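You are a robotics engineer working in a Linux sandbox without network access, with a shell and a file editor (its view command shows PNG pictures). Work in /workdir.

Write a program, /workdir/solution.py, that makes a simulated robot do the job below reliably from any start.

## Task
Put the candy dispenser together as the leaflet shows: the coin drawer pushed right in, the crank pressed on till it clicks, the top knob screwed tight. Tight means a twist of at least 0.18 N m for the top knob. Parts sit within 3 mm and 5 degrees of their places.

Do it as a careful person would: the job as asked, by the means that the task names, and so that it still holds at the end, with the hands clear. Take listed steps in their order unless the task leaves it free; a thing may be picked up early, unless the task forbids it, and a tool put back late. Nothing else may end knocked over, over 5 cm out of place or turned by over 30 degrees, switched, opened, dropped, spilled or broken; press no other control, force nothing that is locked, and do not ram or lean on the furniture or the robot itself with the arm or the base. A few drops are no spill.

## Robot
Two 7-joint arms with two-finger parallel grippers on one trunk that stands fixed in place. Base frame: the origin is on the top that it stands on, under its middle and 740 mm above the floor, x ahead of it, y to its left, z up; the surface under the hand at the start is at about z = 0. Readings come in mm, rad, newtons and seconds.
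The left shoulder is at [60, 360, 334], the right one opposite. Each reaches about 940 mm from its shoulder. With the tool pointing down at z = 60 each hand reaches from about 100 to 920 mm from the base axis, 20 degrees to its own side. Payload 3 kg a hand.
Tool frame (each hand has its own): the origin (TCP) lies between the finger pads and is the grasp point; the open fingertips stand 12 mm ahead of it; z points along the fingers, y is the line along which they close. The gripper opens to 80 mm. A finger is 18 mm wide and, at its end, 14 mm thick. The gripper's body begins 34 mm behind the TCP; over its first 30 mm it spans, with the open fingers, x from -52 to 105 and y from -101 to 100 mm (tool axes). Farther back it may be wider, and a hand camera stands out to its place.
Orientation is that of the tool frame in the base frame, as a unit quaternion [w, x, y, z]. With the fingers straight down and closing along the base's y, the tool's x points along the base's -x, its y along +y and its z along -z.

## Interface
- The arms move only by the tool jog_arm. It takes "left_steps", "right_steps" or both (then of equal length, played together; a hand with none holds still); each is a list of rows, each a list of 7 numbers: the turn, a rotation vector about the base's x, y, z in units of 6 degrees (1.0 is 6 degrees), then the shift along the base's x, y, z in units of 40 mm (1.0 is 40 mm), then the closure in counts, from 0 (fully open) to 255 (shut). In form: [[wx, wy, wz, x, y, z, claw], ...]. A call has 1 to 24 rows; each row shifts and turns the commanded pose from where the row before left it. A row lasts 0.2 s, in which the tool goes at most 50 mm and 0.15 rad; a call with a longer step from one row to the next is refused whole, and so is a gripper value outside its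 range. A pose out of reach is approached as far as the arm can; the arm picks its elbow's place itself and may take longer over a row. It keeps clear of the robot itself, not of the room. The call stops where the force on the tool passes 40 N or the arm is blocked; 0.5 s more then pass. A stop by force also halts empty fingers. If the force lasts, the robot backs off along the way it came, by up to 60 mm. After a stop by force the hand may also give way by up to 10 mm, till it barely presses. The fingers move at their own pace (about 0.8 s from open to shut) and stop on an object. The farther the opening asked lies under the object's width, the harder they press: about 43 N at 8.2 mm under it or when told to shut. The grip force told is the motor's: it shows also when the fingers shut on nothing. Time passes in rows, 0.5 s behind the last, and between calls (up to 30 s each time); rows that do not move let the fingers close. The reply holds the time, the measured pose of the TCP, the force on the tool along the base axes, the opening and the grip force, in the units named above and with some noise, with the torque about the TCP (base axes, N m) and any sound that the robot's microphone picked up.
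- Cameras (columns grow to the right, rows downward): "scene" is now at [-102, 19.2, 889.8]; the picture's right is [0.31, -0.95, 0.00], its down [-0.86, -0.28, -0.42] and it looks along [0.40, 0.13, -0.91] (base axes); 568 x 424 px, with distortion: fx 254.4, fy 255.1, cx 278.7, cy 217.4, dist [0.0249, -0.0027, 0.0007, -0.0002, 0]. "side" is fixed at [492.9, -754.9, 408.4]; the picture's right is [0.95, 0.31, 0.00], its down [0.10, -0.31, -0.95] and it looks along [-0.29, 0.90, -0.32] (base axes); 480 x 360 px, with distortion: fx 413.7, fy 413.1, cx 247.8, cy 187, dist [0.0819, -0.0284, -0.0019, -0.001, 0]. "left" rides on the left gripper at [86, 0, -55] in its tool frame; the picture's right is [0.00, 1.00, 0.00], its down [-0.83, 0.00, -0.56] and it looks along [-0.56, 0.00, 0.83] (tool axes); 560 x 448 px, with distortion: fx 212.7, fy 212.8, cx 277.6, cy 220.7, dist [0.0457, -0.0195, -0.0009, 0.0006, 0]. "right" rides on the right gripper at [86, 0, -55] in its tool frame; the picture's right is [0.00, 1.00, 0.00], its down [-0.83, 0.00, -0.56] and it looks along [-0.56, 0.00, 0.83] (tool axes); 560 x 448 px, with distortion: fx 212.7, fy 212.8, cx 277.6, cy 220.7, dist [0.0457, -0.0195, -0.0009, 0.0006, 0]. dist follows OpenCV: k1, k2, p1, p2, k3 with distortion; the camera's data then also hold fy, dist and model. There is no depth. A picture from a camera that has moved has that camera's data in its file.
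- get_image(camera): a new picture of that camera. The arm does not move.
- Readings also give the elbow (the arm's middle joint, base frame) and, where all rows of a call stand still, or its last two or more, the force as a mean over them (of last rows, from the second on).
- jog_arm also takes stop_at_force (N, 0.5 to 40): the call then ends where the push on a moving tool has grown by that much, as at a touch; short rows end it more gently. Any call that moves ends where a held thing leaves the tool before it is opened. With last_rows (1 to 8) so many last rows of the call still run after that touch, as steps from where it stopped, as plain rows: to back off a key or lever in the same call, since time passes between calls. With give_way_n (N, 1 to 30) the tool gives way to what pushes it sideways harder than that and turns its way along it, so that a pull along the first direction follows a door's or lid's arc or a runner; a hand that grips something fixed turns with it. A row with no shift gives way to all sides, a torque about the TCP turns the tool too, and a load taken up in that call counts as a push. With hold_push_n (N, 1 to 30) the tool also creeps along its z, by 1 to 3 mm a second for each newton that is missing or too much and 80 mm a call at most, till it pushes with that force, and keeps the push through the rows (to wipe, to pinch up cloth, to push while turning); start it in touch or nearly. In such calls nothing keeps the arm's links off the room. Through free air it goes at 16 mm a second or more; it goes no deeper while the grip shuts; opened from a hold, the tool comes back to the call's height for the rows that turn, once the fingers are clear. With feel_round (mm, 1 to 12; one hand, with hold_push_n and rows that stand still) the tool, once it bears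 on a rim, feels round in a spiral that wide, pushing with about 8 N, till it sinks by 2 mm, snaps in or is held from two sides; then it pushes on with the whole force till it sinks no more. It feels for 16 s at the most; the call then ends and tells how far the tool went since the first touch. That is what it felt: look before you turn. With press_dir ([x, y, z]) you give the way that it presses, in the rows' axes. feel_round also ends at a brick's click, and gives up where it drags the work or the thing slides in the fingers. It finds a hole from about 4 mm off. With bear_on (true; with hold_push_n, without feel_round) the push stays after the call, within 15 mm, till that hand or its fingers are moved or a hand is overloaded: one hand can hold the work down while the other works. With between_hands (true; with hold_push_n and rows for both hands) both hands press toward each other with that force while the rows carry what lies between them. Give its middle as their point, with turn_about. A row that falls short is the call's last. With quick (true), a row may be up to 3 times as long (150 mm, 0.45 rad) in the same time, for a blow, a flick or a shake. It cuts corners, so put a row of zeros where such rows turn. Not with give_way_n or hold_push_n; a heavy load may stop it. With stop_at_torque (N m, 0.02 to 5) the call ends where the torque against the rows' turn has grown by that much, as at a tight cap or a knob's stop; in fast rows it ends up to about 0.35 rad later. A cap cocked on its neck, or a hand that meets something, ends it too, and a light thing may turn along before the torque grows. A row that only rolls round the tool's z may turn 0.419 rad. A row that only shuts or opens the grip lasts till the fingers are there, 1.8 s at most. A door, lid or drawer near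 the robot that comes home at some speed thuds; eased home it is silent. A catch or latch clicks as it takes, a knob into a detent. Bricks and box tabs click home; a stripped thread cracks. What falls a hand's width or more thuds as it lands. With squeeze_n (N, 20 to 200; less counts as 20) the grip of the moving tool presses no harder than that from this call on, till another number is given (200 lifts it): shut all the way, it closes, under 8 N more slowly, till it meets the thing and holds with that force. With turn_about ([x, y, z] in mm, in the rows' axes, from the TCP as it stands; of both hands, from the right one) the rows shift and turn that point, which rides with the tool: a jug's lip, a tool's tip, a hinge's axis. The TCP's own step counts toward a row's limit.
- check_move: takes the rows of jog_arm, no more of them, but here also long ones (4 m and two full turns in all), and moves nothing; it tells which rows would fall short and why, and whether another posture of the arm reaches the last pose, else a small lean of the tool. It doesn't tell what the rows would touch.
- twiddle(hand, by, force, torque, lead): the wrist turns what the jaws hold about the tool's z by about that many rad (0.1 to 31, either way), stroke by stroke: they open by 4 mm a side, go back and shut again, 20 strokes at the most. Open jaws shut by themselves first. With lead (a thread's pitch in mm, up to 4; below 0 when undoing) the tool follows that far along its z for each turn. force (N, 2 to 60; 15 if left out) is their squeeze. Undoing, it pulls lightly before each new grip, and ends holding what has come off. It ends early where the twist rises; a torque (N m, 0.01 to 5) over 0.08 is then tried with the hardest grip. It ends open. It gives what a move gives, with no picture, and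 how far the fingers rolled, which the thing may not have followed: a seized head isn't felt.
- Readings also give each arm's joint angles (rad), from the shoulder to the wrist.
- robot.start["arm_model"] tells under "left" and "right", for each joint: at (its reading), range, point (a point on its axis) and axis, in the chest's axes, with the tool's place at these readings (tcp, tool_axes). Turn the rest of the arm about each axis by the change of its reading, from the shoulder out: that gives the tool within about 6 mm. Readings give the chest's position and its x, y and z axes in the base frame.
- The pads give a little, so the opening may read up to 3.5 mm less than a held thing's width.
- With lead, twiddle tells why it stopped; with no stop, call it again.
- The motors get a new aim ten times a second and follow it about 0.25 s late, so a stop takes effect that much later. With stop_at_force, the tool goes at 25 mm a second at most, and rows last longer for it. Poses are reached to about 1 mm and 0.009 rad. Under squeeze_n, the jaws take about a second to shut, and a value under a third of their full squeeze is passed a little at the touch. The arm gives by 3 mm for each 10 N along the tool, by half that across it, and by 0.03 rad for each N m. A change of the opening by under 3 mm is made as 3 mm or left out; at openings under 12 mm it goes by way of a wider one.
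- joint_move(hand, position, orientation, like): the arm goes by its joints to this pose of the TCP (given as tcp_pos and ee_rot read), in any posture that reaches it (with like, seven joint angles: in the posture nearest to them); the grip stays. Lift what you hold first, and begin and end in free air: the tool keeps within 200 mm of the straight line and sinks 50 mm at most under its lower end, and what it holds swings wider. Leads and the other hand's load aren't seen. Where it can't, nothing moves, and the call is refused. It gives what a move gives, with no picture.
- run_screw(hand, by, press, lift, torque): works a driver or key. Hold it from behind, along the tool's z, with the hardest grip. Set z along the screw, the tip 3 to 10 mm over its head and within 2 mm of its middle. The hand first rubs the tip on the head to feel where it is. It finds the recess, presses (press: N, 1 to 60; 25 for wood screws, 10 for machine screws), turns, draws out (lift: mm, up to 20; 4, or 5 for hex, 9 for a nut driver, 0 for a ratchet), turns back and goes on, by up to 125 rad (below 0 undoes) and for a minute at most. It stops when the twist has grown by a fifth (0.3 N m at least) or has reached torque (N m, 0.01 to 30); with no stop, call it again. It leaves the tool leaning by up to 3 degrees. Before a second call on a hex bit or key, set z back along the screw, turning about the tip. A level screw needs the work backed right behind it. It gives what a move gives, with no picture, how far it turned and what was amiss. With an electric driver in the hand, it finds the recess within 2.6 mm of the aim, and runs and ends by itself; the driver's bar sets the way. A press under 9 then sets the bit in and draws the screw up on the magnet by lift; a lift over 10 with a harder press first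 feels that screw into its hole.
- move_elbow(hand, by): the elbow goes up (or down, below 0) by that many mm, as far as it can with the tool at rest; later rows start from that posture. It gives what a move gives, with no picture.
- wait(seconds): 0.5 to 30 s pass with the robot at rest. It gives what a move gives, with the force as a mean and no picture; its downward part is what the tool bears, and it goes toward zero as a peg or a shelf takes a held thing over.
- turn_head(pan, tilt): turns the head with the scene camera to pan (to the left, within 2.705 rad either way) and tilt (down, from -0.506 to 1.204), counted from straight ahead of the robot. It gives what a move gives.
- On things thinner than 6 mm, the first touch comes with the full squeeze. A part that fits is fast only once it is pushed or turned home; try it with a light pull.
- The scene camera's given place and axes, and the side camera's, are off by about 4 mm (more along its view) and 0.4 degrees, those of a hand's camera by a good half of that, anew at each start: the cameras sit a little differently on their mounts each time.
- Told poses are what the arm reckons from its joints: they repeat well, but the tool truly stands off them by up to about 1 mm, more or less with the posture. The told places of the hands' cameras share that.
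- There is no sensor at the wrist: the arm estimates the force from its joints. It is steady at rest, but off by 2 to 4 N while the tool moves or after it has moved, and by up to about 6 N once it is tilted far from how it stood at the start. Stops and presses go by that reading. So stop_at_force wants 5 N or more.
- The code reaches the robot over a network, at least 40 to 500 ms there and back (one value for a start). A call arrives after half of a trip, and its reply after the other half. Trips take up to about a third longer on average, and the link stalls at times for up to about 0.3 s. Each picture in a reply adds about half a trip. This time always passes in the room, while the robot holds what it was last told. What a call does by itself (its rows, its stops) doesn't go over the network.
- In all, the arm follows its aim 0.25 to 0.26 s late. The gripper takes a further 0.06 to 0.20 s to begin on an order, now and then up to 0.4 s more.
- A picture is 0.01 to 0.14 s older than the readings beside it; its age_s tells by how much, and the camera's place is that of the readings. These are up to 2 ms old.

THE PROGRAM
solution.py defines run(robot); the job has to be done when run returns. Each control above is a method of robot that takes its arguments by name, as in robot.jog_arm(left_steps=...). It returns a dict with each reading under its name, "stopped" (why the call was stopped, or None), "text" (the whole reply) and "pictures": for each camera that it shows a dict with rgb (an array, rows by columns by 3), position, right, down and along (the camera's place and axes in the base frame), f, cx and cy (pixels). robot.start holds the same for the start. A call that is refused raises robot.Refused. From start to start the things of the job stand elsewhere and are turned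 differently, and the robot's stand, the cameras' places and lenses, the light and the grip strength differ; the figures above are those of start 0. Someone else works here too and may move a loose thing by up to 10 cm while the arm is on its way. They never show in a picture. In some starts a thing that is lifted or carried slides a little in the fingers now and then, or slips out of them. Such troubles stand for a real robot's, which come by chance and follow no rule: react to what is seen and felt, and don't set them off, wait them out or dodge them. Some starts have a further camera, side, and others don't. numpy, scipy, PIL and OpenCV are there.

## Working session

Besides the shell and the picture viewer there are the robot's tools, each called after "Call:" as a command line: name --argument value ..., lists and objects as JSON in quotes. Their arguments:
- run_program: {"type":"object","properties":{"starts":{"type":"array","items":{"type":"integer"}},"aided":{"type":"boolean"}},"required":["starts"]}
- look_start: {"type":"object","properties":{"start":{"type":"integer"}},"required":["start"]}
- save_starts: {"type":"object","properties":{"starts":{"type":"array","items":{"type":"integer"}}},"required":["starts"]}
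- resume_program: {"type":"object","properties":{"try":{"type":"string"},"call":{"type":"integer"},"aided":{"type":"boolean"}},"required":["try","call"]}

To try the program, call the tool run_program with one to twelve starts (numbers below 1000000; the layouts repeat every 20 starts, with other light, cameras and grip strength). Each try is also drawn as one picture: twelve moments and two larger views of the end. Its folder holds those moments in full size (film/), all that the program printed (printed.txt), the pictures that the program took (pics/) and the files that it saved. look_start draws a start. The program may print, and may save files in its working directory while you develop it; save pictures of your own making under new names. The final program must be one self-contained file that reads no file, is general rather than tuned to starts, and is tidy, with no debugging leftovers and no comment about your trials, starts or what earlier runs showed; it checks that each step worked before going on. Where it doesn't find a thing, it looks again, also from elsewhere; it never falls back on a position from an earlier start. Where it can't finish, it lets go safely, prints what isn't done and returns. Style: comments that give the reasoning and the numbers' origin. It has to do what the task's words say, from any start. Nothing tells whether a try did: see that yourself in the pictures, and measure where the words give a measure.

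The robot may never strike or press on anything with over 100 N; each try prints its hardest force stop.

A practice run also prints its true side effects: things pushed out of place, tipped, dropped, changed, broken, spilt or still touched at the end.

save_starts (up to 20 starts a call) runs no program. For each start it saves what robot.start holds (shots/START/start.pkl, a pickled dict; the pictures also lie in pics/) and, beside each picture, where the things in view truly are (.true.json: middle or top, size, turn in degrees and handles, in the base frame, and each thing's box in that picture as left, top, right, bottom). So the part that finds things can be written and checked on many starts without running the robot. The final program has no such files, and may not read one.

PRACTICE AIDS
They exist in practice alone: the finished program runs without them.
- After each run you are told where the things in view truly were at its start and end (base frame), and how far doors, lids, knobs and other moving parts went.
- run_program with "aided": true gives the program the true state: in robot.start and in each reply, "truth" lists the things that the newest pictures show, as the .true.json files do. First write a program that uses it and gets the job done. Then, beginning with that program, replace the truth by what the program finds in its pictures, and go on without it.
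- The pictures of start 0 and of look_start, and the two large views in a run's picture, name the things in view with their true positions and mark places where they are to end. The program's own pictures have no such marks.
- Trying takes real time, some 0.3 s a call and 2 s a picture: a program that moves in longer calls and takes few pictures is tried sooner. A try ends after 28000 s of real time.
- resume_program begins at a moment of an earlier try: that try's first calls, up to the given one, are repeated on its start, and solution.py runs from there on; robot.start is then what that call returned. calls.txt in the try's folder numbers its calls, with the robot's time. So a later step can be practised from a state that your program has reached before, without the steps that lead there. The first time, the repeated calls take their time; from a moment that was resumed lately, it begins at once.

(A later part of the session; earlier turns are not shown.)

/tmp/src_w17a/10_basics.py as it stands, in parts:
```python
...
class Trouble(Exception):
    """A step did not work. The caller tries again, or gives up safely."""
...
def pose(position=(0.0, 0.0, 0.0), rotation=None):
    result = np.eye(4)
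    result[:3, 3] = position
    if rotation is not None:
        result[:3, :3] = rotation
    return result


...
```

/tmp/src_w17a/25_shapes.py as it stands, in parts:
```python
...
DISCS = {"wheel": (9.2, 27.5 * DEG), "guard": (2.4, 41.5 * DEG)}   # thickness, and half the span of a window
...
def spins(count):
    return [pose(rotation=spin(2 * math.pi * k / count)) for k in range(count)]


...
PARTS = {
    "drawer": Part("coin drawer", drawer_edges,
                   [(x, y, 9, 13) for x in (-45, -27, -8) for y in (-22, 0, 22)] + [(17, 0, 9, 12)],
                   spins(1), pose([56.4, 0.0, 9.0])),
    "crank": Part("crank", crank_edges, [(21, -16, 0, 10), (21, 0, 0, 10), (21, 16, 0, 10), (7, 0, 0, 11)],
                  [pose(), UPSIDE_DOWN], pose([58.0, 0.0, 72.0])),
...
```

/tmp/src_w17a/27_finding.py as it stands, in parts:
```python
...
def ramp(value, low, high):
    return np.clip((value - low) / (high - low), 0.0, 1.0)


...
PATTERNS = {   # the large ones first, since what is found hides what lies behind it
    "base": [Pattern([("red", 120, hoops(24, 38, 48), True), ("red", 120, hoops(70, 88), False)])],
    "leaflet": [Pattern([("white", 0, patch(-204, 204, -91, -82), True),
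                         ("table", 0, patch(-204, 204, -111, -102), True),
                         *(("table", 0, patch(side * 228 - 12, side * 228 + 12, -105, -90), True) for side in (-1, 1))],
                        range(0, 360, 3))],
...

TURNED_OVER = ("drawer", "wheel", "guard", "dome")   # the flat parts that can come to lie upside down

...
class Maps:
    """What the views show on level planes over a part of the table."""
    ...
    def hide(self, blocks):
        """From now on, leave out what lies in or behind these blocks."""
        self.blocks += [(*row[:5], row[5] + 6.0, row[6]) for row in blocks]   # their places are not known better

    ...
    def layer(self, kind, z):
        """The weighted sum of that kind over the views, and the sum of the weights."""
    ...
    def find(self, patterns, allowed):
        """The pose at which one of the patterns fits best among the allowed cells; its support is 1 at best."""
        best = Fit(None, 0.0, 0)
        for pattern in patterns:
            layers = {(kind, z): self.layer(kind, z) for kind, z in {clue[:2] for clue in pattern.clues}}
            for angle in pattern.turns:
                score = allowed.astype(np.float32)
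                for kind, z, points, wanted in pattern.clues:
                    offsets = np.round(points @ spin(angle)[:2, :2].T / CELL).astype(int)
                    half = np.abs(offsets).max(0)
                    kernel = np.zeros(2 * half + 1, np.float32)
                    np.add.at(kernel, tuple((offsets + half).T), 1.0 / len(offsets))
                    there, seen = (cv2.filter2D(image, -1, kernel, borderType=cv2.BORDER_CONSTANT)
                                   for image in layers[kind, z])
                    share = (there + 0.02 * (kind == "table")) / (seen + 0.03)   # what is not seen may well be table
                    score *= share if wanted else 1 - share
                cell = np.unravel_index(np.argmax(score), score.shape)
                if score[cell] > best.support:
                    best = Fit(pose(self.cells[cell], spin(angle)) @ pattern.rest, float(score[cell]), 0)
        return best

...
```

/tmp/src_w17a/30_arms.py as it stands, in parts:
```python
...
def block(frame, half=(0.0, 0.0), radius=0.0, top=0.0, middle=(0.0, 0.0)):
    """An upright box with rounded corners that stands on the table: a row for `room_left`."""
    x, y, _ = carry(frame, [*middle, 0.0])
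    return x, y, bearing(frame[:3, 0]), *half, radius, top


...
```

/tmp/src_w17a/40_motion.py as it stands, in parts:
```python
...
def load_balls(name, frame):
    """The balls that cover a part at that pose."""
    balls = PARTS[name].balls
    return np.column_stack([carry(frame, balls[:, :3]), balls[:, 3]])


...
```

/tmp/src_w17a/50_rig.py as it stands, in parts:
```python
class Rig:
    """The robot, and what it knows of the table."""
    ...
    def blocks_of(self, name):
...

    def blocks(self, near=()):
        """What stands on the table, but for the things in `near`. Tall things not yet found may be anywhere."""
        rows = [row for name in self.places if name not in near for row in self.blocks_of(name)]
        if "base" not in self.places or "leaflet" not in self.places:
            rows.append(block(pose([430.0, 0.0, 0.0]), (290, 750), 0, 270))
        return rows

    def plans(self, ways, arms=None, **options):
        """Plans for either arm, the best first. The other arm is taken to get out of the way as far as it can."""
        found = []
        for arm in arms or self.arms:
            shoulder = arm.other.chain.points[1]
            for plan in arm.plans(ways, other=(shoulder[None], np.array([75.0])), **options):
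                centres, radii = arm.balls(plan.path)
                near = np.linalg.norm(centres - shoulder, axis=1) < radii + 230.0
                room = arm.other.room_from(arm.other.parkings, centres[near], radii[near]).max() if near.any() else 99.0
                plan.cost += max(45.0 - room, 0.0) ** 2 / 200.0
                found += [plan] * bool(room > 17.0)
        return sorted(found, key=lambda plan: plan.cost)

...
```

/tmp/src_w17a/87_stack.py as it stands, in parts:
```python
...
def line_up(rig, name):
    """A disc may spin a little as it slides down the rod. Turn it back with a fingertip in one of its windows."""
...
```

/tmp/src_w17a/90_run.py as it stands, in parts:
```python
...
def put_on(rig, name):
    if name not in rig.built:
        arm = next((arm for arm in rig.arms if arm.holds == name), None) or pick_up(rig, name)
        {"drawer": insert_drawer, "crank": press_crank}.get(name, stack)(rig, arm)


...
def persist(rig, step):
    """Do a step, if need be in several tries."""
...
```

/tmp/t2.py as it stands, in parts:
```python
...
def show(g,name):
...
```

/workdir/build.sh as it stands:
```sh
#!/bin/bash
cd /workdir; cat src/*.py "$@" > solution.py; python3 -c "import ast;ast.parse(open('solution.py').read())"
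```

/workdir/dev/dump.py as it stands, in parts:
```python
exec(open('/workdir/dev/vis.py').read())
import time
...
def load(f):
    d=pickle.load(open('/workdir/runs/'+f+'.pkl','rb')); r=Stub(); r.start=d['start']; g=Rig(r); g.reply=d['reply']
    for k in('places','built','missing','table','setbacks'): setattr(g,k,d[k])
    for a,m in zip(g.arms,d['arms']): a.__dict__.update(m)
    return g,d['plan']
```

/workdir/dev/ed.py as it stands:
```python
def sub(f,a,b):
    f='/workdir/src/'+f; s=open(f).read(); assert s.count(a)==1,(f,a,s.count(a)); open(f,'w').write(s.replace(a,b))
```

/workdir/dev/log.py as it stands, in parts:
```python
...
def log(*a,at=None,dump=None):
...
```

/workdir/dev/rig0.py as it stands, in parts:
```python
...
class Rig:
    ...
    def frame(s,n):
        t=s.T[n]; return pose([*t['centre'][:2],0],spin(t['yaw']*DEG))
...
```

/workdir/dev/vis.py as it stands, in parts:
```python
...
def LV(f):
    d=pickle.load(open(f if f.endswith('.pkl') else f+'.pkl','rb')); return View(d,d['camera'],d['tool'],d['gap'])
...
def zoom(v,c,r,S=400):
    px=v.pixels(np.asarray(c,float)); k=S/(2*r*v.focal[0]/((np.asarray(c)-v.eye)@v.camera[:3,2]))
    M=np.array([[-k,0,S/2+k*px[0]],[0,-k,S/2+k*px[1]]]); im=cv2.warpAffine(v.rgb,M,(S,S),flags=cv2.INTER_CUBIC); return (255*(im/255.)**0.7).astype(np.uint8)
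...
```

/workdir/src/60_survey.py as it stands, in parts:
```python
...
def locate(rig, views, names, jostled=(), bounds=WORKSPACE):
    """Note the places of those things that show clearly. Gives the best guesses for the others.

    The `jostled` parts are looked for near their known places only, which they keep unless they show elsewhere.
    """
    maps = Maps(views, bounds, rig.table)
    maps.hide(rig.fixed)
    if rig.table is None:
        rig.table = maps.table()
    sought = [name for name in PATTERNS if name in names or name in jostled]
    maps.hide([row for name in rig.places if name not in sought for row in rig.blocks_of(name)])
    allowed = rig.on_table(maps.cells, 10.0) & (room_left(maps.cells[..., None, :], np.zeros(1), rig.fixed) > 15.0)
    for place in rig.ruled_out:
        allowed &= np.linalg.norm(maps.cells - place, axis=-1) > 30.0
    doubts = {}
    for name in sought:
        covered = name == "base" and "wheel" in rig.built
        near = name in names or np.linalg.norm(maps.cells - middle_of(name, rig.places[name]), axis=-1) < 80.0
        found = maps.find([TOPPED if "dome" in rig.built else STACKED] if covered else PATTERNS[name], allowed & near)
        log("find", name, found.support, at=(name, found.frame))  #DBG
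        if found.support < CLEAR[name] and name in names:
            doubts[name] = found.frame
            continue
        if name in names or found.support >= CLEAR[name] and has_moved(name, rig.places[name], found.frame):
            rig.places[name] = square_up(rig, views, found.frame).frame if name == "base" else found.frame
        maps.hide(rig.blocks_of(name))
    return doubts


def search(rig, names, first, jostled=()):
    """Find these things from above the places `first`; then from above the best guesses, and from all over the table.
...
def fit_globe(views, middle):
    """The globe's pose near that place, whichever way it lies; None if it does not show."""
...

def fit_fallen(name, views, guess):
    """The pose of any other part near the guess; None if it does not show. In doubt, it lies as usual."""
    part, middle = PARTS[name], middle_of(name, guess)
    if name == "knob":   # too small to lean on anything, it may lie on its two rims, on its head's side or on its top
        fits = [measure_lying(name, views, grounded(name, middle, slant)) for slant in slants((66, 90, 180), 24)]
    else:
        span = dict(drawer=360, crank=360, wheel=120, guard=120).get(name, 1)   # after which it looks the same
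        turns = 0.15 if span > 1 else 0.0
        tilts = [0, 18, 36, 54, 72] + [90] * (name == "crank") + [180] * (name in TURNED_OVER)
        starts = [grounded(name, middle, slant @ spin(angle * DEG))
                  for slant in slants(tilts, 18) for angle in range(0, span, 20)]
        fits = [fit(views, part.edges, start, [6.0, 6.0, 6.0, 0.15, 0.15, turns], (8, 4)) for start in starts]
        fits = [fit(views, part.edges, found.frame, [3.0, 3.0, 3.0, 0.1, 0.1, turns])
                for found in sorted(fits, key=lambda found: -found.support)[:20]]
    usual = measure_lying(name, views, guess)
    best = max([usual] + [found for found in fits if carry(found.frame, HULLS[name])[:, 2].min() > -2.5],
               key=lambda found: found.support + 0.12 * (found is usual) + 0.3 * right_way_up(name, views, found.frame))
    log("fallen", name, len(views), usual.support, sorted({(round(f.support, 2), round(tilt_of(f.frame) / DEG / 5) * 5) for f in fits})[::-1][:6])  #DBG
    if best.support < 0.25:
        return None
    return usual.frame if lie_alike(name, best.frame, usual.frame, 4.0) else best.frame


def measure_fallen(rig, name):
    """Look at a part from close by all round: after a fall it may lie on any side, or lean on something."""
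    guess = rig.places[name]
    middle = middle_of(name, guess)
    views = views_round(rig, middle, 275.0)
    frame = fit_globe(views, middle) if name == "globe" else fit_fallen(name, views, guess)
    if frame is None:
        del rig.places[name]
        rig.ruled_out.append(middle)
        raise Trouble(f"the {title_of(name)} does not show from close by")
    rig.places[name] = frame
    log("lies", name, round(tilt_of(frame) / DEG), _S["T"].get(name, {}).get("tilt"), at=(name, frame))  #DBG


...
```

View /tmp/a.png

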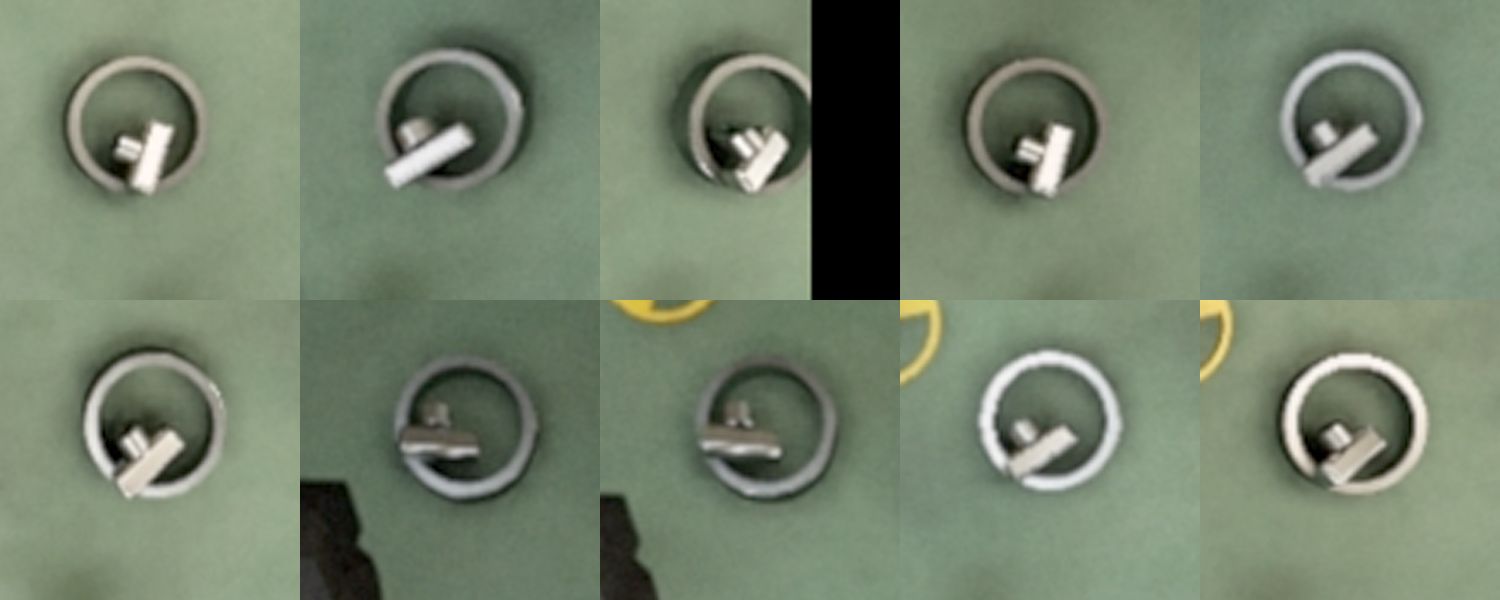

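```bash
cd /workdir && cat > /tmp/t4.py <<'E'
import glob,re,numpy as np,collections
R=collections.defaultdict(list)
for lf in sorted(glob.glob('runs/0[6-9]*_start*/log.txt')):
    L=[l for l in open(lf).read().split('\n')]
    for i,l in enumerate(L):
        m=re.search(r'fallen (\w+) (\d) ([\d.]+) \[\(([\d.]+), (\d+)',l)
        if m:
            n=re.search(r'lies (\w+) (\d+) (\w+) \| true-est \[(.*?)\]',L[i+1])
            if not n: R[m.group(1)].append((max(float(m.group(3)),float(m.group(4))),-1,m.group(2),lf[5:-8])); continue
            e=np.linalg.norm(np.array(n.group(4).split(),float))
            R[m.group(1)].append((max(float(m.group(3)),float(m.group(4))),round(e),m.group(2),lf[5:-8]+('o' if 'old' in L[i+1] else '')))
for k,v in R.items():
    print(k,'true',sorted(round(s,2) for s,e,n,f in v if 0<=e<8))
    print(k,'false',sorted((round(s,2),e,n,f) for s,e,n,f in v if not 0<=e<8))
E
python3 /tmp/t4.py; sed -n '/^class Part/,$p' src/25_shapes.py
```

```text
dome true [0.75, 0.75, 0.75, 0.76, 0.76, 0.77, 0.8, 0.8, 0.82, 0.83, 0.85, 0.85, 0.9]
dome false [(0.7, 20, '4', '060_start154o'), (0.77, 20, '4', '060_start154o'), (0.79, -1, '4', '062_start154'), (0.8, -1, '4', '060_start154'), (0.8, -1, '4', '061_start154'), (0.83, 18, '4', '060_start154o'), (0.84, 19, '4', '060_start154o')]
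drawer true [0.66, 0.69, 0.75, 0.79, 0.83, 0.83, 0.92]
drawer false [(0.75, -1, '4', '062_start154'), (0.81, -1, '4', '060_start154'), (0.81, -1, '4', '061_start154')]
guard true [0.75, 0.76, 0.76, 0.9, 0.92, 0.92]
guard false [(0.0, -1, '4', '066_start154'), (0.01, -1, '4', '066_start154'), (0.02, -1, '4', '066_start154'), (0.06, -1, '4', '066_start154'), (0.1, -1, '3', '066_start154'), (0.65, -1, '4', '065_start154'), (0.7, -1, '4', '065_start154'), (0.72, 69, '4', '065_start154o'), (0.73, -1, '4', '066_start154'), (0.75, 36, '4', '065_start154o'), (0.77, -1, '4', '067_start154'), (0.78, -1, '4', '064_start154')]
knob true [0.56, 0.57, 0.58, 0.59, 0.67, 0.69, 0.72, 0.72, 0.75, 0.75, 0.78, 0.84]
knob false [(0.61, -1, '4', '066_start154'), (0.63, -1, '4', '067_start154'), (0.66, -1, '4', '065_start154')]
crank true [0.58, 0.61, 0.64, 0.66, 0.66, 0.69, 0.76, 0.78, 0.78]
crank false [(0.36, 291, '4', '090_start201'), (0.4, 42, '4', '090_start201'), (0.4, 47, '4', '090_start201'), (0.41, 278, '3', '090_start201'), (0.44, 296, '2', '090_start201'), (0.44, 300, '2', '090_start201'), (0.48, 284, '2', '090_start201'), (0.5, 291, '2', '090_start201'), (0.54, 290, '2', '090_start201'), (0.67, 21, '4', '090_start201o')]
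wheel true [0.7, 0.71, 0.79, 0.8, 0.82, 0.82, 0.82, 0.84, 0.84, 0.84, 0.85, 0.86, 0.87, 0.88, 0.88, 0.9]
wheel false []
ring true [0.76, 0.83, 0.85, 0.98]
ring false []
gasket true [0.61]
gasket false []
class Part:
    """`balls` cover it, `twins` are the turns that leave it the same, `seat` is its pose on the base."""

    def __init__(self, title, edges, balls, twins, seat, raised_edges=None):
        self.title, self.edges, self.twins, self.seat = title, edges, twins, seat
        self.balls = np.array(balls, float)
        self.raised_edges = raised_edges or edges   # those that show once it is off the table


# In the order of the leaflet. It shows the wheel and the guard with a window to the side.
PARTS = {
    "drawer": Part("coin drawer", drawer_edges,
                   [(x, y, 9, 13) for x in (-45, -27, -8) for y in (-22, 0, 22)] + [(17, 0, 9, 12)],
                   spins(1), pose([56.4, 0.0, 9.0])),
    "crank": Part("crank", crank_edges, [(21, -16, 0, 10), (21, 0, 0, 10), (21, 16, 0, 10), (7, 0, 0, 11)],
                  [pose(), UPSIDE_DOWN], pose([58.0, 0.0, 72.0])),
    "wheel": Part("dispensing wheel", wheel_edges, hoop_balls(30, 5, 11) + [(0, 0, 11, 15)],
                  spins(3), pose(100.0 * UP, spin(90 * DEG))),
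    "guard": Part("guard plate", guard_edges, hoop_balls(30, 2, 11) + [(0, 0, 9, 14)],
                  spins(3), pose(122.0 * UP, spin(90 * DEG))),
    "gasket": Part("globe gasket", gasket_edges, hoop_balls(41, 5, 9), spins(24), pose(122.0 * UP)),
    "globe": Part("globe", globe_edges, [(*GLOBE_MIDDLE, GLOBE_RADIUS)], spins(24), pose(126.5 * UP)),
    "ring": Part("top ring", ring_edges, hoop_balls(35, 5, 8), spins(24), pose(224.5 * UP)),
    "dome": Part("dome", dome_edges, hoop_balls(34, 5, 12) + [(0, 0, 14, 18)], spins(24), pose(231.0 * UP)),
    "knob": Part("top knob", knob_edges, [(0, 0, 13, 16)], spins(24), pose(259.0 * UP), raised_knob_edges),
}

# The points on which a part can come to lie.
HULLS = dict(drawer=np.concatenate([corners(*box) for box in DRAWER_BOXES]),
             crank=np.concatenate([corners(CRANK_BAR[0] + 0.7, CRANK_BAR[1] - 0.7),
                                   carry(ON_END, rim_points((9.0, 0.0)))]),
             wheel=rim_points((39.5, 0.0), (10.9, 21.8)), guard=rim_points((39.5, 0.0), (10.9, 17.9)),
             gasket=rim_points((48.1, 0.0)), ring=rim_points((40.7, 0.0)), dome=rim_points((45.7, 0.0), (13.5, 28.0)),
             knob=rim_points((8.7, 0.0), (13.2, 11.1), (13.2, 21.6), (0.0, 25.0)))


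def grounded(name, place, rotation):
    """The pose in which the part, so turned, touches the table and has its middle over `place`."""
    middle = rotation @ PARTS[name].balls[:, :3].mean(0)
    return pose([*(place - middle)[:2], -(HULLS[name] @ rotation[2]).min()], rotation)
```

```bash
cd /workdir && cp -r src /tmp/src_w18a && grep -n "def hoop_balls" -A4 src/25_shapes.py && cat > /tmp/e.py <<'E'
exec(open('/workdir/dev/ed.py').read())
sub('50_rig.py','''    def blocks(self, near=()):''','''    def cover_of(self, name):
        """The blocks behind which nothing else can be seen. A small part can fall into a ring, and shows there."""
        if name not in ("gasket", "ring"):
            return self.blocks_of(name)
        return [block(pose([x, y, 0.0]), radius=size, top=z + size) for x, y, z, size in
                load_balls(name, self.places[name])]

    def blocks(self, near=()):''')
sub('60_survey.py','''if name not in sought for row in rig.blocks_of(name)])''','''if name not in sought for row in rig.cover_of(name)])''')
sub('60_survey.py','''        maps.hide(rig.blocks_of(name))''','''        maps.hide(rig.cover_of(name))''')
E
python3 /tmp/e.py; cat > /tmp/t5.py <<'E'
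exec(open('/workdir/dev/dump.py').read())
g,_=load('090_start201/d04')
def log(*a,at=None): print(*a,at and at[1] is not None and at[1][:2,3].round())
V=lambda ks:[LV('runs/090_start201/v%03d'%k) for k in ks]
P=dict(g.places)
for ks in ([55],[55,56,57,58,59],[55,56,57,58,59,85]):
    g.places=dict(P); t=time.time()
    d=locate(g,V(ks),['crank'],['ring','globe','gasket','wheel','knob']); print(time.time()-t)
E
python3 /tmp/t5.py
```

```text
183:def hoop_balls(radius, z, size):
184-    return [(*(radius * level(angle))[:2], z, size) for angle in np.arange(10) * 36 * DEG]
185-
186-
187-def spins(count):
find wheel 0.8998669981956482 [252. 276.]
find gasket 0.9065860509872437 [138. 105.]
find ring 0.5943088531494141 [255. -51.]
find globe 0.7832951545715332 [492. 204.]
find knob 0.07292413711547852 [ 492. -129.]
find crank 0.49875807762145996 [288. -21.]
6.066872596740723
find wheel 0.8597559332847595 [249. 276.]
find gasket 0.9382870197296143 [135. 105.]
find ring 0.5708118081092834 [255. -48.]
find globe 0.7739412784576416 [489. 204.]
find knob 0.9449087381362915 [ 414. -132.]
find crank 0.6153553128242493 [491.  61.]
9.932658672332764
find wheel 0.839431881904602 [249. 276.]
find gasket 0.9449388384819031 [138. 105.]
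find ring 0.593478262424469 [258. -48.]
find globe 0.7674182057380676 [489. 204.]
find knob 0.9631194472312927 [ 414. -129.]
find crank 0.6097416877746582 [491.  61.]
10.890073537826538
```

```bash
cd /workdir && cat >> /tmp/t5.py <<'E'
for b in ([[215,-70],[275,-10]],):
    for ks in ([55],[55,56,57,58,59],[55,56,57,58,59,85]):
        g.places=dict(P)
        maps=Maps(V(ks),np.array([[100.,-200],[400,100]]),g.table); maps.hide([r for n in g.places for r in g.cover_of(n)])
        f=maps.find(PATTERNS['crank'],np.linalg.norm(maps.cells-[245,-39,0],axis=-1)<20); print(f.support,f.frame[:3,3])
ims=[zoom(v,[491,61,10],90,300) for v in V([55,56,57,58,59])]
th,se=maps.layer('grey',16); a=np.dstack([th/(se+.03),th/(se+.03),np.minimum(se,1)]); a=cv2.resize((a*255).astype(np.uint8),(300,300),interpolation=0)
cv2.imwrite('/tmp/a.png',np.hstack(ims[1:]+[a])[...,::-1])
E
sed -i 's/^for ks in (\[55\],\[55,56,57,58,59\],\[55,56,57,58,59,85\]):/for ks in ():/' /tmp/t5.py; python3 /tmp/t5.py
```

```text
0.34009769558906555 [225.  -32.   11.7]
0.25330740213394165 [225.  -35.   11.7]
0.24745067954063416 [225.2  -37.26  11.7 ]
```

View /tmp/a.png

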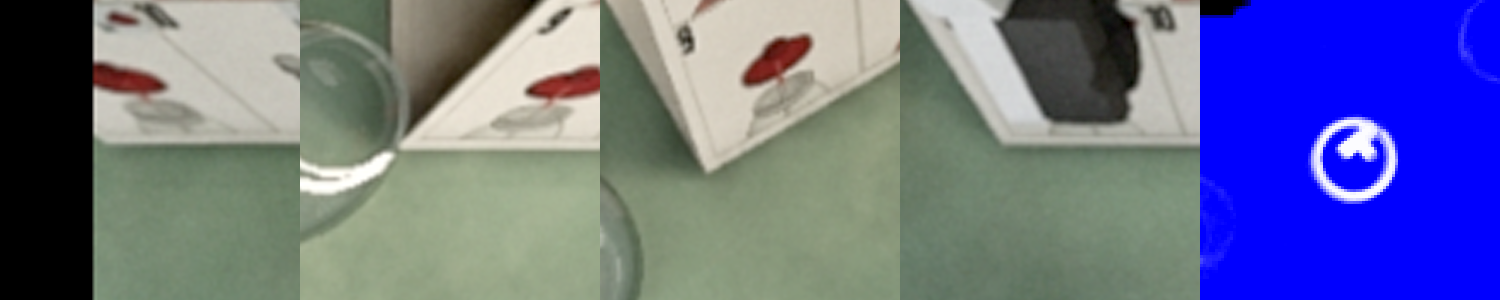

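```bash
cd /workdir && cat > /tmp/e.py <<'E'
exec(open('/workdir/dev/ed.py').read())
sub('50_rig.py','''        """The blocks behind which nothing else can be seen. A small part can fall into a ring, and shows there."""
        if name not in ("gasket", "ring"):
            return self.blocks_of(name)
        return [block(pose([x, y, 0.0]), radius=size, top=z + size) for x, y, z, size in
                load_balls(name, self.places[name])]
''','''        """The blocks that blank a thing out of the maps. A small part may fall into a ring, or against its wall."""
        if name not in WALLS:
            return self.blocks_of(name)
        return [block(self.places[name] @ twin, top=30.0, middle=(WALLS[name], 0.0)) for twin in spins(36)]
''')
sub('27_finding.py','''TURNED_OVER = (''','''WALLS = dict(gasket=44.5, ring=37.6)                 # the rings, and the radius of their wall's middle
TURNED_OVER = (''')
sub('27_finding.py','''                    score *= share if wanted else 1 - share
''','''                    score *= share if wanted else 1 - share
                    if points is pattern.clues[0][2]:   # a sliver that shows past something else is no find
                        score *= ramp(cv2.filter2D(ramp(layers[kind, z][1], 0.0, 0.05), -1, kernel), 0.2, 0.7)
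''')
E
python3 /tmp/e.py; sed -i 's/^for ks in ():/for ks in ([55],[55,56,57,58,59],[55,56,57,58,59,85]):/' /tmp/t5.py; python3 /tmp/t5.py
```

```text
find wheel 0.8998669981956482 [252. 276.]
find gasket 0.9065860509872437 [138. 105.]
find ring 0.5943088531494141 [255. -51.]
find globe 0.7832951545715332 [492. 204.]
find knob 0.07292413711547852 [ 492. -129.]
find crank 0.6128997206687927 [253. -28.]
6.734351873397827
find wheel 0.8597559332847595 [249. 276.]
find gasket 0.9382870197296143 [135. 105.]
find ring 0.5708118081092834 [255. -48.]
find globe 0.7739412784576416 [489. 204.]
find knob 0.9449087381362915 [ 414. -132.]
find crank 0.46474140882492065 [  69. -257.]
11.493298292160034
find wheel 0.839431881904602 [249. 276.]
find gasket 0.9449388384819031 [138. 105.]
find ring 0.593478262424469 [258. -48.]
find globe 0.7674182057380676 [489. 204.]
find knob 0.9631194472312927 [ 414. -129.]
find crank 0.5236194729804993 [  85. -273.]
13.653912782669067
0.5923083424568176 [252.36 -28.04  11.7 ]
0.45616915822029114 [253.96 -29.64  11.7 ]
0.4633706212043762 [253.96 -29.64  11.7 ]
```

View /tmp/a.png

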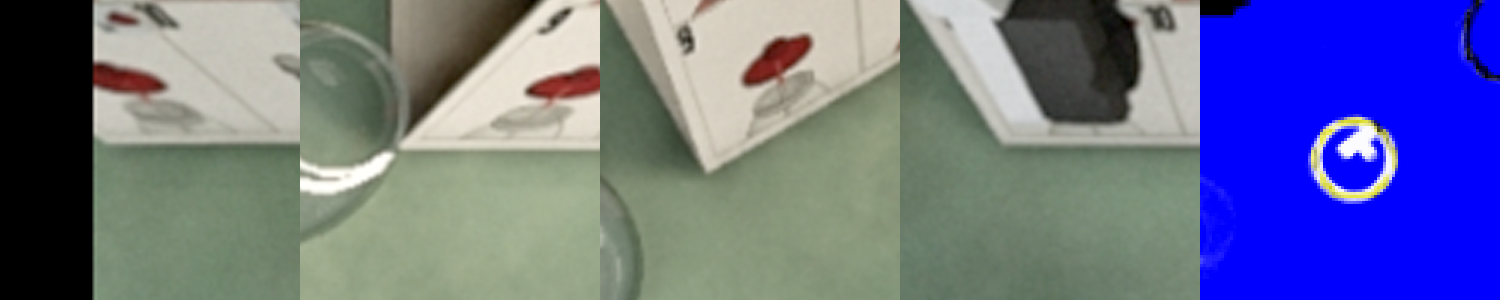

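```bash
cd /workdir && nproc && cat > /tmp/e.py <<'E'
exec(open('/workdir/dev/ed.py').read())
sub('50_rig.py','''@ twin, top=30.0, middle=(WALLS[name], 0.0)) for twin in spins(36)]''','''@ twin, radius=4, top=30, middle=(WALLS[name], 0)) for twin in spins(24)]''')
sub('27_finding.py','''                for kind, z, points, wanted in pattern.clues:
                    offsets''','''                for k, (kind, z, points, wanted) in enumerate(pattern.clues):
                    offsets''')
sub('27_finding.py','''                    if points is pattern.clues[0][2]:   # a sliver''','''                    if k == 0:   # a sliver''')
sub('60_survey.py','''    if best.support < 0.25:
        return None
    return usual''','''    if best.support < least:
        return None
    return usual''')
sub('60_survey.py','''def fit_fallen(name, views, guess):
    """The pose of any other part near the guess; None if it does not show. In doubt, it lies as usual."""''','''def fit_fallen(name, views, guess, least):
    """The pose of any other part near the guess; None if its support is under `least`. In doubt, it lies as usual."""''')
sub('60_survey.py','''    frame = fit_globe(views, middle) if name == "globe" else fit_fallen(name, views, guess)
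''','''    least = 0.56 - 0.02 * rig.setbacks   # a true fit has over half of its edges, unless the light is poor
    frame = fit_globe(views, middle) if name == "globe" else fit_fallen(name, views, guess, least)
''')
sub('60_survey.py','''    for place in rig.ruled_out:
        allowed &= np.linalg.norm(maps.cells - place, axis=-1) > 30.0
''','''    for place in rig.ruled_out:   # such a place has its turn again once the others have failed as well
        allowed = allowed * np.where(np.linalg.norm(maps.cells - place, axis=-1) > 30.0, 1.0, 0.5)
''')
sub('60_survey.py','''PATTERNS[name], allowed & near)''','''PATTERNS[name], allowed * near)''')
sub('50_rig.py','''                plan.cost += max(45.0 - room, 0.0) ** 2 / 200.0
                found += [plan] * bool(room > 17.0)''','''                plan.cost += max(55.0 - room, 0.0) ** 2 / 200.0
                found += [plan] * bool(room > 37.0)   # what check_move asks for beside the other shoulder''')
E
python3 /tmp/e.py; python3 /tmp/t5.py; cat > /tmp/t6.py <<'E'
import sys,glob
SRC=sys.argv[1]
exec(open('/workdir/dev/dump.py').read().replace("exec(open('/workdir/dev/vis.py').read())","exec(open('/workdir/dev/vis.py').read().replace('/workdir/src',SRC))"))
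for run in sys.argv[2:]:
    g,_=load('090_start201/d04'); g.places={}; g.built=[]; g.table=None
    out=[]
    def log(*a,at=None): out.append('%s %.2f'%(a[1][:3],a[2]))
    locate(g,[LV(run+'/v%03d'%k) for k in (1,2,3,4)],list(PATTERNS))
    print(run[5:],*out,flush=True)
E
ls -d runs/09*_start* runs/07[0-9]_start* | head -60 | tr '\n' ' '
```

```text
2
find wheel 0.8998669981956482 [252. 276.]
find gasket 0.9065860509872437 [138. 105.]
find ring 0.5943088531494141 [255. -51.]
find globe 0.7832951545715332 [492. 204.]
find knob 0.07292413711547852 [ 492. -129.]
find crank 0.660773515701294 [253. -28.]
7.983057737350464
find wheel 0.8597559332847595 [249. 276.]
find gasket 0.9382870197296143 [135. 105.]
find ring 0.5708118081092834 [255. -48.]
find globe 0.7739412784576416 [489. 204.]
find knob 0.9449087381362915 [ 414. -132.]
find crank 0.5055487751960754 [253. -28.]
13.166974306106567
find wheel 0.839431881904602 [249. 276.]
find gasket 0.9449388384819031 [138. 105.]
find ring 0.593478262424469 [258. -48.]
find globe 0.7674182057380676 [489. 204.]
find knob 0.9631194472312927 [ 414. -129.]
find crank 0.5264376997947693 [253. -28.]
14.319429636001587
0.6720568537712097 [253.96 -29.64  11.7 ]
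0.6101853847503662 [253.96 -29.64  11.7 ]
0.6742823719978333 [253.96 -29.64  11.7 ]
runs/071_start158 runs/072_start157 runs/073_start148 runs/074_start158 runs/075_start157 runs/076_start148 runs/077_start158 runs/078_start148 runs/079_start148 runs/090_start198 runs/090_start199 runs/090_start200 runs/090_start201 runs/090_start202 runs/090_start203 runs/090_start204 runs/090_start205 runs/090_start206 runs/090_start207 runs/090_start208 runs/090_start213 
```

```bash
cd /workdir && (python3 /tmp/t6.py /tmp/src_w18a runs/090_start* > /tmp/o_old.txt &  python3 /tmp/t6.py /workdir/src runs/090_start* > /tmp/o_new.txt; wait); diff /tmp/o_old.txt /tmp/o_new.txt; wc -l /tmp/o_new.txt; cat dev/mkres.py dev/res.py; grep -n "^.* 77[5-9]\.[0-9]" runs/090_start201/calls.txt | cut -c1-150 | head
```

```text
12 /tmp/o_new.txt
# usage: mkres.py RUN VIEW [until] [pushed] [prep code]   -> writes dev/state.py
import sys,pickle,glob,numpy as np
run,view=sys.argv[1],int(sys.argv[2]); until=sys.argv[3] if len(sys.argv)>3 else None
pushed=len(sys.argv)>4 and sys.argv[4]=='1'; prep=sys.argv[5] if len(sys.argv)>5 else 'pass'
d=pickle.load(open('/workdir/runs/%s/v%03d.pkl'%(run,view),'rb')); mounts={}
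for f in sorted(glob.glob('/workdir/runs/%s/v*.pkl'%run)):
    e=pickle.load(open(f,'rb'))
    n=e.get('arm') or ('right' if e['other'][0][0][1]>0 else 'left')
    mounts[n]=(np.linalg.inv(e['tool'])@e['camera']).tolist()
st=dict(table=d['table'].tolist(),places={k:v.tolist() for k,v in d['places'].items()},built=d['built'],mounts=mounts,held=None if d['held'] is None else d['held'].tolist(),holds=d['holds'])
open('/workdir/dev/state.py','w').write('\nSTATE=%r\nUNTIL=%r\nPUSHED=%r\ndef PREP(rig):\n    %s\n'%(st,until,pushed,prep))
print(d['built'],list(d['places']),d['holds'],list(mounts))

# resume helper: rebuild the rig's knowledge from a saved view, and go on with the steps from there
def restore(robot,run_dir,view,mounts=None):
    rig=Rig(robot); d=STATE
    rig.table=np.array(d['table'],np.float32); rig.places={k:np.array(v) for k,v in d['places'].items()}; rig.built=list(d['built'])
    for a in rig.arms: a.mount=np.array(d['mounts'][a.name])
    return rig
def run(robot):
    rig=restore(robot,None,None)
    PREP(rig)
    steps=[("placing the base", place_base)] if 'drawer' not in rig.built else []
    for name, part in PARTS.items():
        steps.append((f"putting on the {part.title}", lambda rig, name=name: put_on(rig, name)))
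        if name == "drawer" and not PUSHED: steps.append(("pushing the drawer home", push_drawer))
        if name==UNTIL!='knob': break
    else: steps.append(("tightening the knob", tighten_knob))
    for t,s in steps:
        log('STEP',t); persist(rig,s)
    log('END')
361:361 776.6 s joint_move
362:362 777.7 s jog_arm
363:363 779.9 s joint_move
```

```bash
cd /workdir && cat > dev/res.py <<'E'

# resume helper: rebuild the rig's knowledge from a saved view, and go on with the steps from there
def restore(robot,run_dir,view,mounts=None):
    rig=Rig(robot); d=STATE
    rig.table=np.array(d['table'],np.float32); rig.places={k:np.array(v) for k,v in d['places'].items()}; rig.built=list(d['built'])
    for a in rig.arms: a.mount=np.array(d['mounts'][a.name])
    return rig
def run(robot):
    rig=restore(robot,None,None)
    PREP(rig)
    steps=[("placing the base", place_base)] if 'drawer' not in rig.built else []
    for name, part in PARTS.items():
        new=name not in rig.built
        if new: steps.append((f"putting on the {part.title}", lambda rig, name=name: put_on(rig, name)))
        if name == "drawer" and not PUSHED: steps.append(("pushing the drawer home", push_drawer))
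        if name in DISCS and new: steps.append((f"lining up the {part.title}", lambda rig, name=name: line_up(rig, name)))
        if name==UNTIL!='knob': break
    else: steps.append(("tightening the knob", tighten_knob))
    def guard(s):
        def f(rig):
            if rig.missing and not rig.setbacks: raise Trouble('resumed')
            return s(rig)
        return f
    for t,s in steps:
        log('STEP',t); persist(rig,guard(s))
    log('END')
E
python3 dev/mkres.py 090_start201 55 crank 1 "rig.missing['crank']=np.array([370,130,0.])"; ./build.sh dev/log.py dev/state.py dev/res.py; awk '$1>55 && $1<84' runs/090_start207/full.txt | cut -c1-250;  awk '$1>146 && $1<172' runs/090_start207/full.txt | cut -c1-250
```

```text
['drawer'] ['base', 'leaflet', 'dome', 'guard', 'wheel', 'gasket', 'ring', 'globe', 'knob'] None ['right', 'left']
57.7 v4 joint_move left   | pos [523.8, 284.6, 450.0] F [0.3, -0.7, 0.6] M [0.09, -0.06, -0.01] gap 80.0 | 
60.1 v4 joint_move left   | pos [309.4, -166.8, 332.4] F [0.2, 0.2, -0.1] M [0.01, 0.12, 0.04] gap 80.0 | 
62.1 v4 jog_arm left 3 rows d=[-0.6 -1.1 -0.4] claw 115  | pos [307.9, -169.0, 331.0] F [-0.1, -0.5, 0.1] M [0.2, 0.01, -0.06] gap 44.0 | 
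64.1 v5 jog_arm left 6 rows d=[  2.3   0.3 -59. ] claw 115  | pos [310.7, -168.8, 272.8] F [-0.3, 0.7, 1.0] M [0.05, -0.06, -0.14] gap 44.0 | 
67.1 v5 jog_arm left 12 rows d=[ -0.5   0.1 -26.8] claw 115 {'stop_at_force': 8.0} | pos [310.5, -168.5, 246.1] F [-0.5, 0.1, -0.9] M [0.0, -0.12, -0.01] gap 44.0 | 
68.5 v5 jog_arm left 1 rows d=[0. 0. 0.] claw 255  | pos [310.9, -168.1, 245.8] F [2.0, 0.9, -0.4] M [-0.01, 0.07, 0.03] gap 6.0 | 
70.2 v5 jog_arm left 5 rows d=[-0.7 -0.6  8.2] claw 255  | pos [310.2, -169.4, 249.9] F [0.3, 0.7, -12.2] M [0.1, 0.15, -0.06] gap 6.0 | 
71.5 v5 jog_arm left 4 rows d=[-0.   0.7  4.1] claw 255  | pos [310.0, -168.1, 257.8] F [0.0, -0.3, -12.7] M [0.24, 0.21, -0.16] gap 6.0 | 
72.3 v5 jog_arm left 1 rows d=[-0.2  0.6  3.8] claw 255  | pos [310.0, -167.7, 261.9] F [0.9, 0.8, -12.9] M [-0.03, 0.09, -0.26] gap 6.0 | 
75.6 v5 jog_arm left 13 rows d=[-75.   42.7  -7.9] claw 255  | pos [237.0, -127.0, 265.0] F [4.7, -0.6, 19.1] M [-0.09, -0.26, -0.21] gap 8.0 | 
79.1 v5 jog_arm left 13 rows d=[ -2.   2. -19.] claw 255  | pos [234.4, -126.8, 255.2] F [-2.4, -1.8, -2.1] M [0.12, 0.37, -0.12] gap 6.2 | stopped in row 13 (left hand): the force on the tool passed its limit at 41 N (the readings are from after the
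80.5 v5 jog_arm left 4 rows d=[0. 0. 0.] claw 255 {'hold_push_n': 4.0, 'press_dir': [-0.0, -0.0, -1.0]} | pos [235.5, -127.8, 254.8] F [-0.5, -4.6, 3.9] M [-0.07, 0.26, -0.07] gap 5.8 | 
82.6 v5 jog_arm left 1 rows d=[0. 0. 0.] claw 115  | pos [235.0, -128.3, 254.5] F [0.6, -0.3, 1.4] M [0.14, -0.01, -0.08] gap 43.8 | 
147.3 v8 jog_arm left 3 rows d=[ 1.  -1.3 -0.2] claw 115  | pos [234.0, -149.0, 331.9] F [0.3, 0.3, -0.1] M [0.11, 0.16, -0.08] gap 43.8 | 
149.3 v9 jog_arm left 6 rows d=[  1.2   0.3 -59.9] claw 115  | pos [234.5, -149.1, 271.7] F [0.5, -0.6, 0.3] M [0.16, -0.02, -0.11] gap 43.8 | 
152.3 v9 jog_arm left 12 rows d=[  0.7   0.4 -25.7] claw 115 {'stop_at_force': 8.0} | pos [235.8, -148.5, 246.6] F [0.0, -0.4, 1.1] M [0.15, 0.12, -0.12] gap 43.8 | 
153.5 v9 jog_arm left 3 rows d=[-0.6 -0.2 -0.6] claw 115  | pos [235.5, -148.6, 245.6] F [0.0, 0.1, 1.2] M [0.21, 0.02, 0.06] gap 43.8 | 
154.7 v9 jog_arm left 3 rows d=[-0.3 -0.1  0.4] claw 115  | pos [235.4, -148.7, 245.7] F [0.9, 0.4, 1.5] M [0.15, 0.09, -0.09] gap 43.8 | 
155.9 v9 jog_arm left 3 rows d=[-0.2  0.   0.3] claw 115  | pos [234.1, -148.6, 247.0] F [1.3, -0.5, 0.2] M [0.22, 0.09, 0.02] gap 43.8 | 
157.1 v9 jog_arm left 3 rows d=[ 1.1 -0.1 -1. ] claw 115  | pos [235.4, -148.7, 245.9] F [1.2, -0.4, 0.5] M [0.14, 0.06, -0.04] gap 43.8 | 
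158.8 v9 jog_arm left 1 rows d=[0. 0. 0.] claw 255  | pos [235.5, -148.7, 245.8] F [2.1, -0.2, 0.4] M [0.09, 0.05, -0.09] gap 6.0 | 
160.5 v9 jog_arm left 5 rows d=[-0.3  0.   8.2] claw 255  | pos [235.9, -148.4, 249.4] F [0.4, 1.0, -12.5] M [0.03, 0.0, -0.21] gap 6.0 | 
161.9 v9 jog_arm left 4 rows d=[-0.7 -0.3  4.6] claw 255  | pos [234.5, -149.3, 258.1] F [0.1, 0.9, -13.1] M [0.05, -0.12, -0.28] gap 6.0 | 
162.7 v9 jog_arm left 1 rows d=[-0.7 -0.6  4.1] claw 255  | pos [234.4, -149.7, 262.2] F [0.0, 1.1, -12.3] M [0.03, 0.0, -0.15] gap 6.0 | 
164.1 v9 jog_arm left 4 rows d=[ 0.6 24.7 -8.2] claw 255  | pos [234.5, -125.0, 254.0] F [0.8, -0.8, -13.1] M [0.25, -0.05, 0.02] gap 6.0 | 
165.9 v9 jog_arm left 6 rows d=[ 0.5 -0.  -8. ] claw 255  | pos [235.1, -124.9, 246.5] F [-0.8, 0.1, -11.8] M [0.08, 0.07, -0.11] gap 6.0 | 
166.9 v9 jog_arm left 1 rows d=[0. 0. 0.] claw 178  | pos [235.5, -125.2, 246.7] F [0.0, -0.1, 0.9] M [0.27, -0.04, 0.04] gap 24.0 | 
168.7 v9 jog_arm left 5 rows d=[ 0.   0.  85.3] claw 178  | pos [235.4, -125.1, 332.7] F [0.5, -0.1, 0.4] M [-0.05, 0.16, 0.03] gap 24.0 | 
171.0 v9 joint_move left   | pos [485.2, 268.2, 442.4] F [1.7, 0.5, 1.7] M [-0.01, 0.27, -0.06] gap 24.0 | 
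```

Call:
resume_program --try "090_start201" --call 361 --aided true

```text
start 201: the program crashed; ended at 2927 s after 813 calls; force stops 0; side effects: none; picture: runs/091_start201/film.png
truly, at the start (base frame, mm): candy dispenser base middle [398.0, 371.0, 134.0], turned -81.0 degrees; dispensing wheel middle [254.0, 275.0, 11.0], turned -144.0 degrees; guard plate middle [75.0, -183.0, 9.0], turned -11.0 degrees; globe gasket middle [139.0, 104.0, 5.0], turned -41.0 degrees; dispenser globe middle [491.0, 203.0, 53.0], turned -100.0 degrees; top ring middle [260.0, -47.0, 6.0], turned 128.0 degrees; dispenser dome middle [367.0, 620.0, 14.0], turned -140.0 degrees; coin drawer middle [129.0, 558.0, 11.0], turned 108.0 degrees; dispenser crank middle [308.0, -328.0, 9.0], turned 31.0 degrees; top knob middle [416.0, -130.0, 13.0], turned -111.0 degrees; leaflet middle [594.0, -120.0, 133.0], turned -90.0 degrees
truly, at the end (base frame, mm): candy dispenser base middle [409.0, 349.0, 134.0], turned 149.0 degrees; dispensing wheel middle [322.0, 211.0, 11.0], turned -120.0 degrees; guard plate middle [75.0, -183.0, 9.0], turned -11.0 degrees; globe gasket middle [382.0, -241.0, 5.0], turned 180.0 degrees; dispenser globe middle [491.0, 203.0, 53.0], turned -100.0 degrees; top ring middle [259.0, -48.0, 6.0], turned 128.0 degrees; dispenser dome middle [367.0, 620.0, 14.0], turned -140.0 degrees; coin drawer middle [430.0, 383.0, 20.0], turned 149.0 degrees; dispenser crank middle [245.0, -39.0, 12.0], turned -56.0 degrees; top knob middle [440.0, -90.0, 13.0], turned 5.0 degrees; leaflet middle [594.0, -120.0, 133.0], turned -90.0 degrees
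 777/  0 v0 SETBACK resumed [d01]
 973/ 68 v9 SETBACK no arm can get there [d02]
1103/119 v16 SETBACK no arm can get there [d03]
1308/254 v31 SETBACK the crank does not show from close by [d04]
1460/315 v38 SETBACK no arm can get there [d05]
1602/370 v45 SETBACK no arm can get there [d06]
1805/520 v60 SETBACK no arm can get there [d07]
2007/628 v75 SETBACK no arm can get there [d08]
2304/772 v95 SETBACK no arm can get there [d09]
2573/901 v112 SETBACK no arm can get there [d10]
2789/971 v122 SETBACK no arm can get there [d11]
2927/1028 v129 SETBACK no arm can get there [d12]
Traceback (most recent call last):
  File "solution.py", line 3121, in run
    log('STEP',t); persist(rig,guard(s))
                   ~~~~~~~^^^^^^^^^^^^^^
  File "solution.py", line 3012, in persist
    raise Trouble(reason)
<run_path>.Trouble: no arm can get there
```

```bash
cd /workdir && grep -v " find " runs/091_start201/log.txt | cut -c1-200
```

```text
 777/  0 v0 STEP putting on the crank
 777/  0 v0 SETBACK resumed [d01]
 848/ 43 v5 fallen crank 4 0.49 [(0.67, 90), (0.67, 15), (0.66, 90), (0.66, 15), (0.65, 90), (0.65, 85)]
 848/ 43 v5 lies crank 14 84 | true-est [ 0.5 -1.1  0.1] yaw -1
 886/ 57 v5 take gasket left lean 42 cost 0.70
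 891/ 57 v7 lying gasket 0.95 166 | true-est [ 1.3 -0.8  0.3]
 917/ 58 v7 laid gasket 0 lean 42 short 1.48 | true-est [ 2.  -1.   3.3]
 938/ 65 v7 take knob right lean 42 cost 2.09
 943/ 66 v9 lying knob 0.84 55 | true-est [-0.3  1.   0. ]
 968/ 67 v9 laid knob 0 lean 42 short 1.13 | true-est [0. 1. 0.]
 973/ 68 v9 SETBACK no arm can get there [d02]
1031/108 v14 fallen crank 4 0.49 [(0.68, 20), (0.67, 20), (0.66, 20), (0.65, 20), (0.59, 95), (0.59, 80)]
1031/108 v14 lies crank 21 84 | true-est [ 0.9 -0.  -0.4] yaw -0
1071/116 v14 take knob left lean 42 cost 1.87
1077/117 v16 lying knob 0.93 55 | true-est [-0.1 -0.1 -0. ]
1098/117 v16 laid knob 0 lean 42 short 1.33 | true-est [-1.  0.  1.]
1103/119 v16 SETBACK no arm can get there [d03]
1308/254 v31 fallen crank 2 0.16 [(0.5, 80), (0.48, 75), (0.46, 105), (0.46, 100), (0.44, 80), (0.43, 80)]
1308/254 v31 SETBACK the crank does not show from close by [d04]
1392/302 v36 fallen crank 4 0.42 [(0.6, 15), (0.59, 80), (0.59, 20), (0.58, 20), (0.58, 15), (0.57, 20)]
1392/302 v36 lies crank 16 84 | true-est [ 0.8 -0.5 -1.1] yaw 0
1431/313 v36 take knob left lean -14 cost 1.46
1435/313 v38 lying knob 0.95 55 | true-est [ 1.5 -0.2 -0. ]
1455/314 v38 laid knob 0 lean -14 short 0.65 | true-est [2. 0. 0.]
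1460/315 v38 SETBACK no arm can get there [d05]
1534/358 v43 fallen crank 4 0.46 [(0.68, 20), (0.67, 20), (0.67, 15), (0.66, 20), (0.66, 15), (0.65, 20)]
1534/358 v43 lies crank 20 84 | true-est [0.4 0.1 1.5] yaw 0
1573/367 v43 take knob left lean 15 cost 1.44
1577/367 v45 lying knob 0.80 55 | true-est [-1.4 -0.4 -0. ]
1597/368 v45 laid knob 0 lean 15 short 3.90 | true-est [0. 0. 0.]
1602/370 v45 SETBACK no arm can get there [d06]
1805/518 v60 fallen crank 2 0.28 [(0.46, 90), (0.46, 70), (0.43, 90), (0.43, 75), (0.43, 70), (0.43, 60)]
1805/518 v60 lies crank 91 84 | true-est [ 180.7 -481.    -7.8] yaw -32
1805/520 v60 SETBACK no arm can get there [d07]
2007/627 v75 fallen crank 2 0.22 [(0.53, 95), (0.53, 85), (0.48, 55), (0.47, 105), (0.47, 80), (0.47, 75)]
2007/627 v75 lies crank 86 84 | true-est [ 181.1 -486.3   -6.1] yaw -18
2007/628 v75 SETBACK no arm can get there [d08]
2239/761 v93 fallen crank 4 0.48 [(0.69, 95), (0.68, 85), (0.67, 85), (0.67, 80), (0.67, 20), (0.66, 90)]
2239/761 v93 lies crank 21 84 | true-est [ 1.3 -1.   0.9] yaw -0
2271/770 v93 take knob right lean 42 cost 1.81
2276/770 v95 lying knob 0.87 55 | true-est [-0.2  0.4  0. ]
2298/770 v95 laid knob 0 lean 42 short 0.79 | true-est [0. 0. 0.]
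2304/772 v95 SETBACK no arm can get there [d09]
2505/891 v110 fallen crank 2 0.22 [(0.46, 75), (0.45, 95), (0.45, 90), (0.44, 90), (0.44, 80), (0.44, 55)]
2505/891 v110 lies crank 90 84 | true-est [ 183.2 -315.7   -0.9] yaw -75
2539/899 v110 take wheel right lean -27 cost 0.93
2544/899 v112 lying wheel 0.90 207 | true-est [0.3 0.6 0. ] yaw -0
2568/900 v112 laid wheel 0 lean -27 short 1.50 | true-est [0. 1. 2.] yaw 0
2573/901 v112 SETBACK no arm can get there [d10]
2672/946 v118 fallen crank 4 0.49 [(0.6, 75), (0.59, 85), (0.58, 90), (0.58, 85), (0.57, 95), (0.57, 90)]
2672/946 v118 lies crank 11 84 | true-est [-0.8 -3.1  3. ] yaw 3
2711/958 v118 take wheel right lean 0 cost 0.62
2716/959 v120 lying wheel 0.96 221 | true-est [1.  0.4 0. ] yaw 0
2735/959 v120 laid wheel 0 lean 0 short 1.26 | true-est [2. 1. 1.] yaw 0
2759/969 v120 take knob left lean -14 cost 1.20
2764/969 v122 lying knob 0.91 55 | true-est [ 2.  -0.8 -0. ]
2784/970 v122 laid knob 0 lean -14 short 0.32 | true-est [1. 0. 0.]
2789/971 v122 SETBACK no arm can get there [d11]
2859/1011 v127 fallen crank 4 0.51 [(0.67, 20), (0.66, 20), (0.65, 20), (0.64, 90), (0.63, 90), (0.63, 85)]
2859/1011 v127 lies crank 21 84 | true-est [ 0.4 -0.2 -0.6] yaw 1
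2891/1024 v127 take knob right lean 51 cost 1.81
2896/1024 v129 lying knob 0.87 55 | true-est [-0.2  0.7  0. ]
2922/1025 v129 laid knob 0 lean 51 short 1.14 | true-est [0. 0. 0.]
2927/1028 v129 SETBACK no arm can get there [d12]
```

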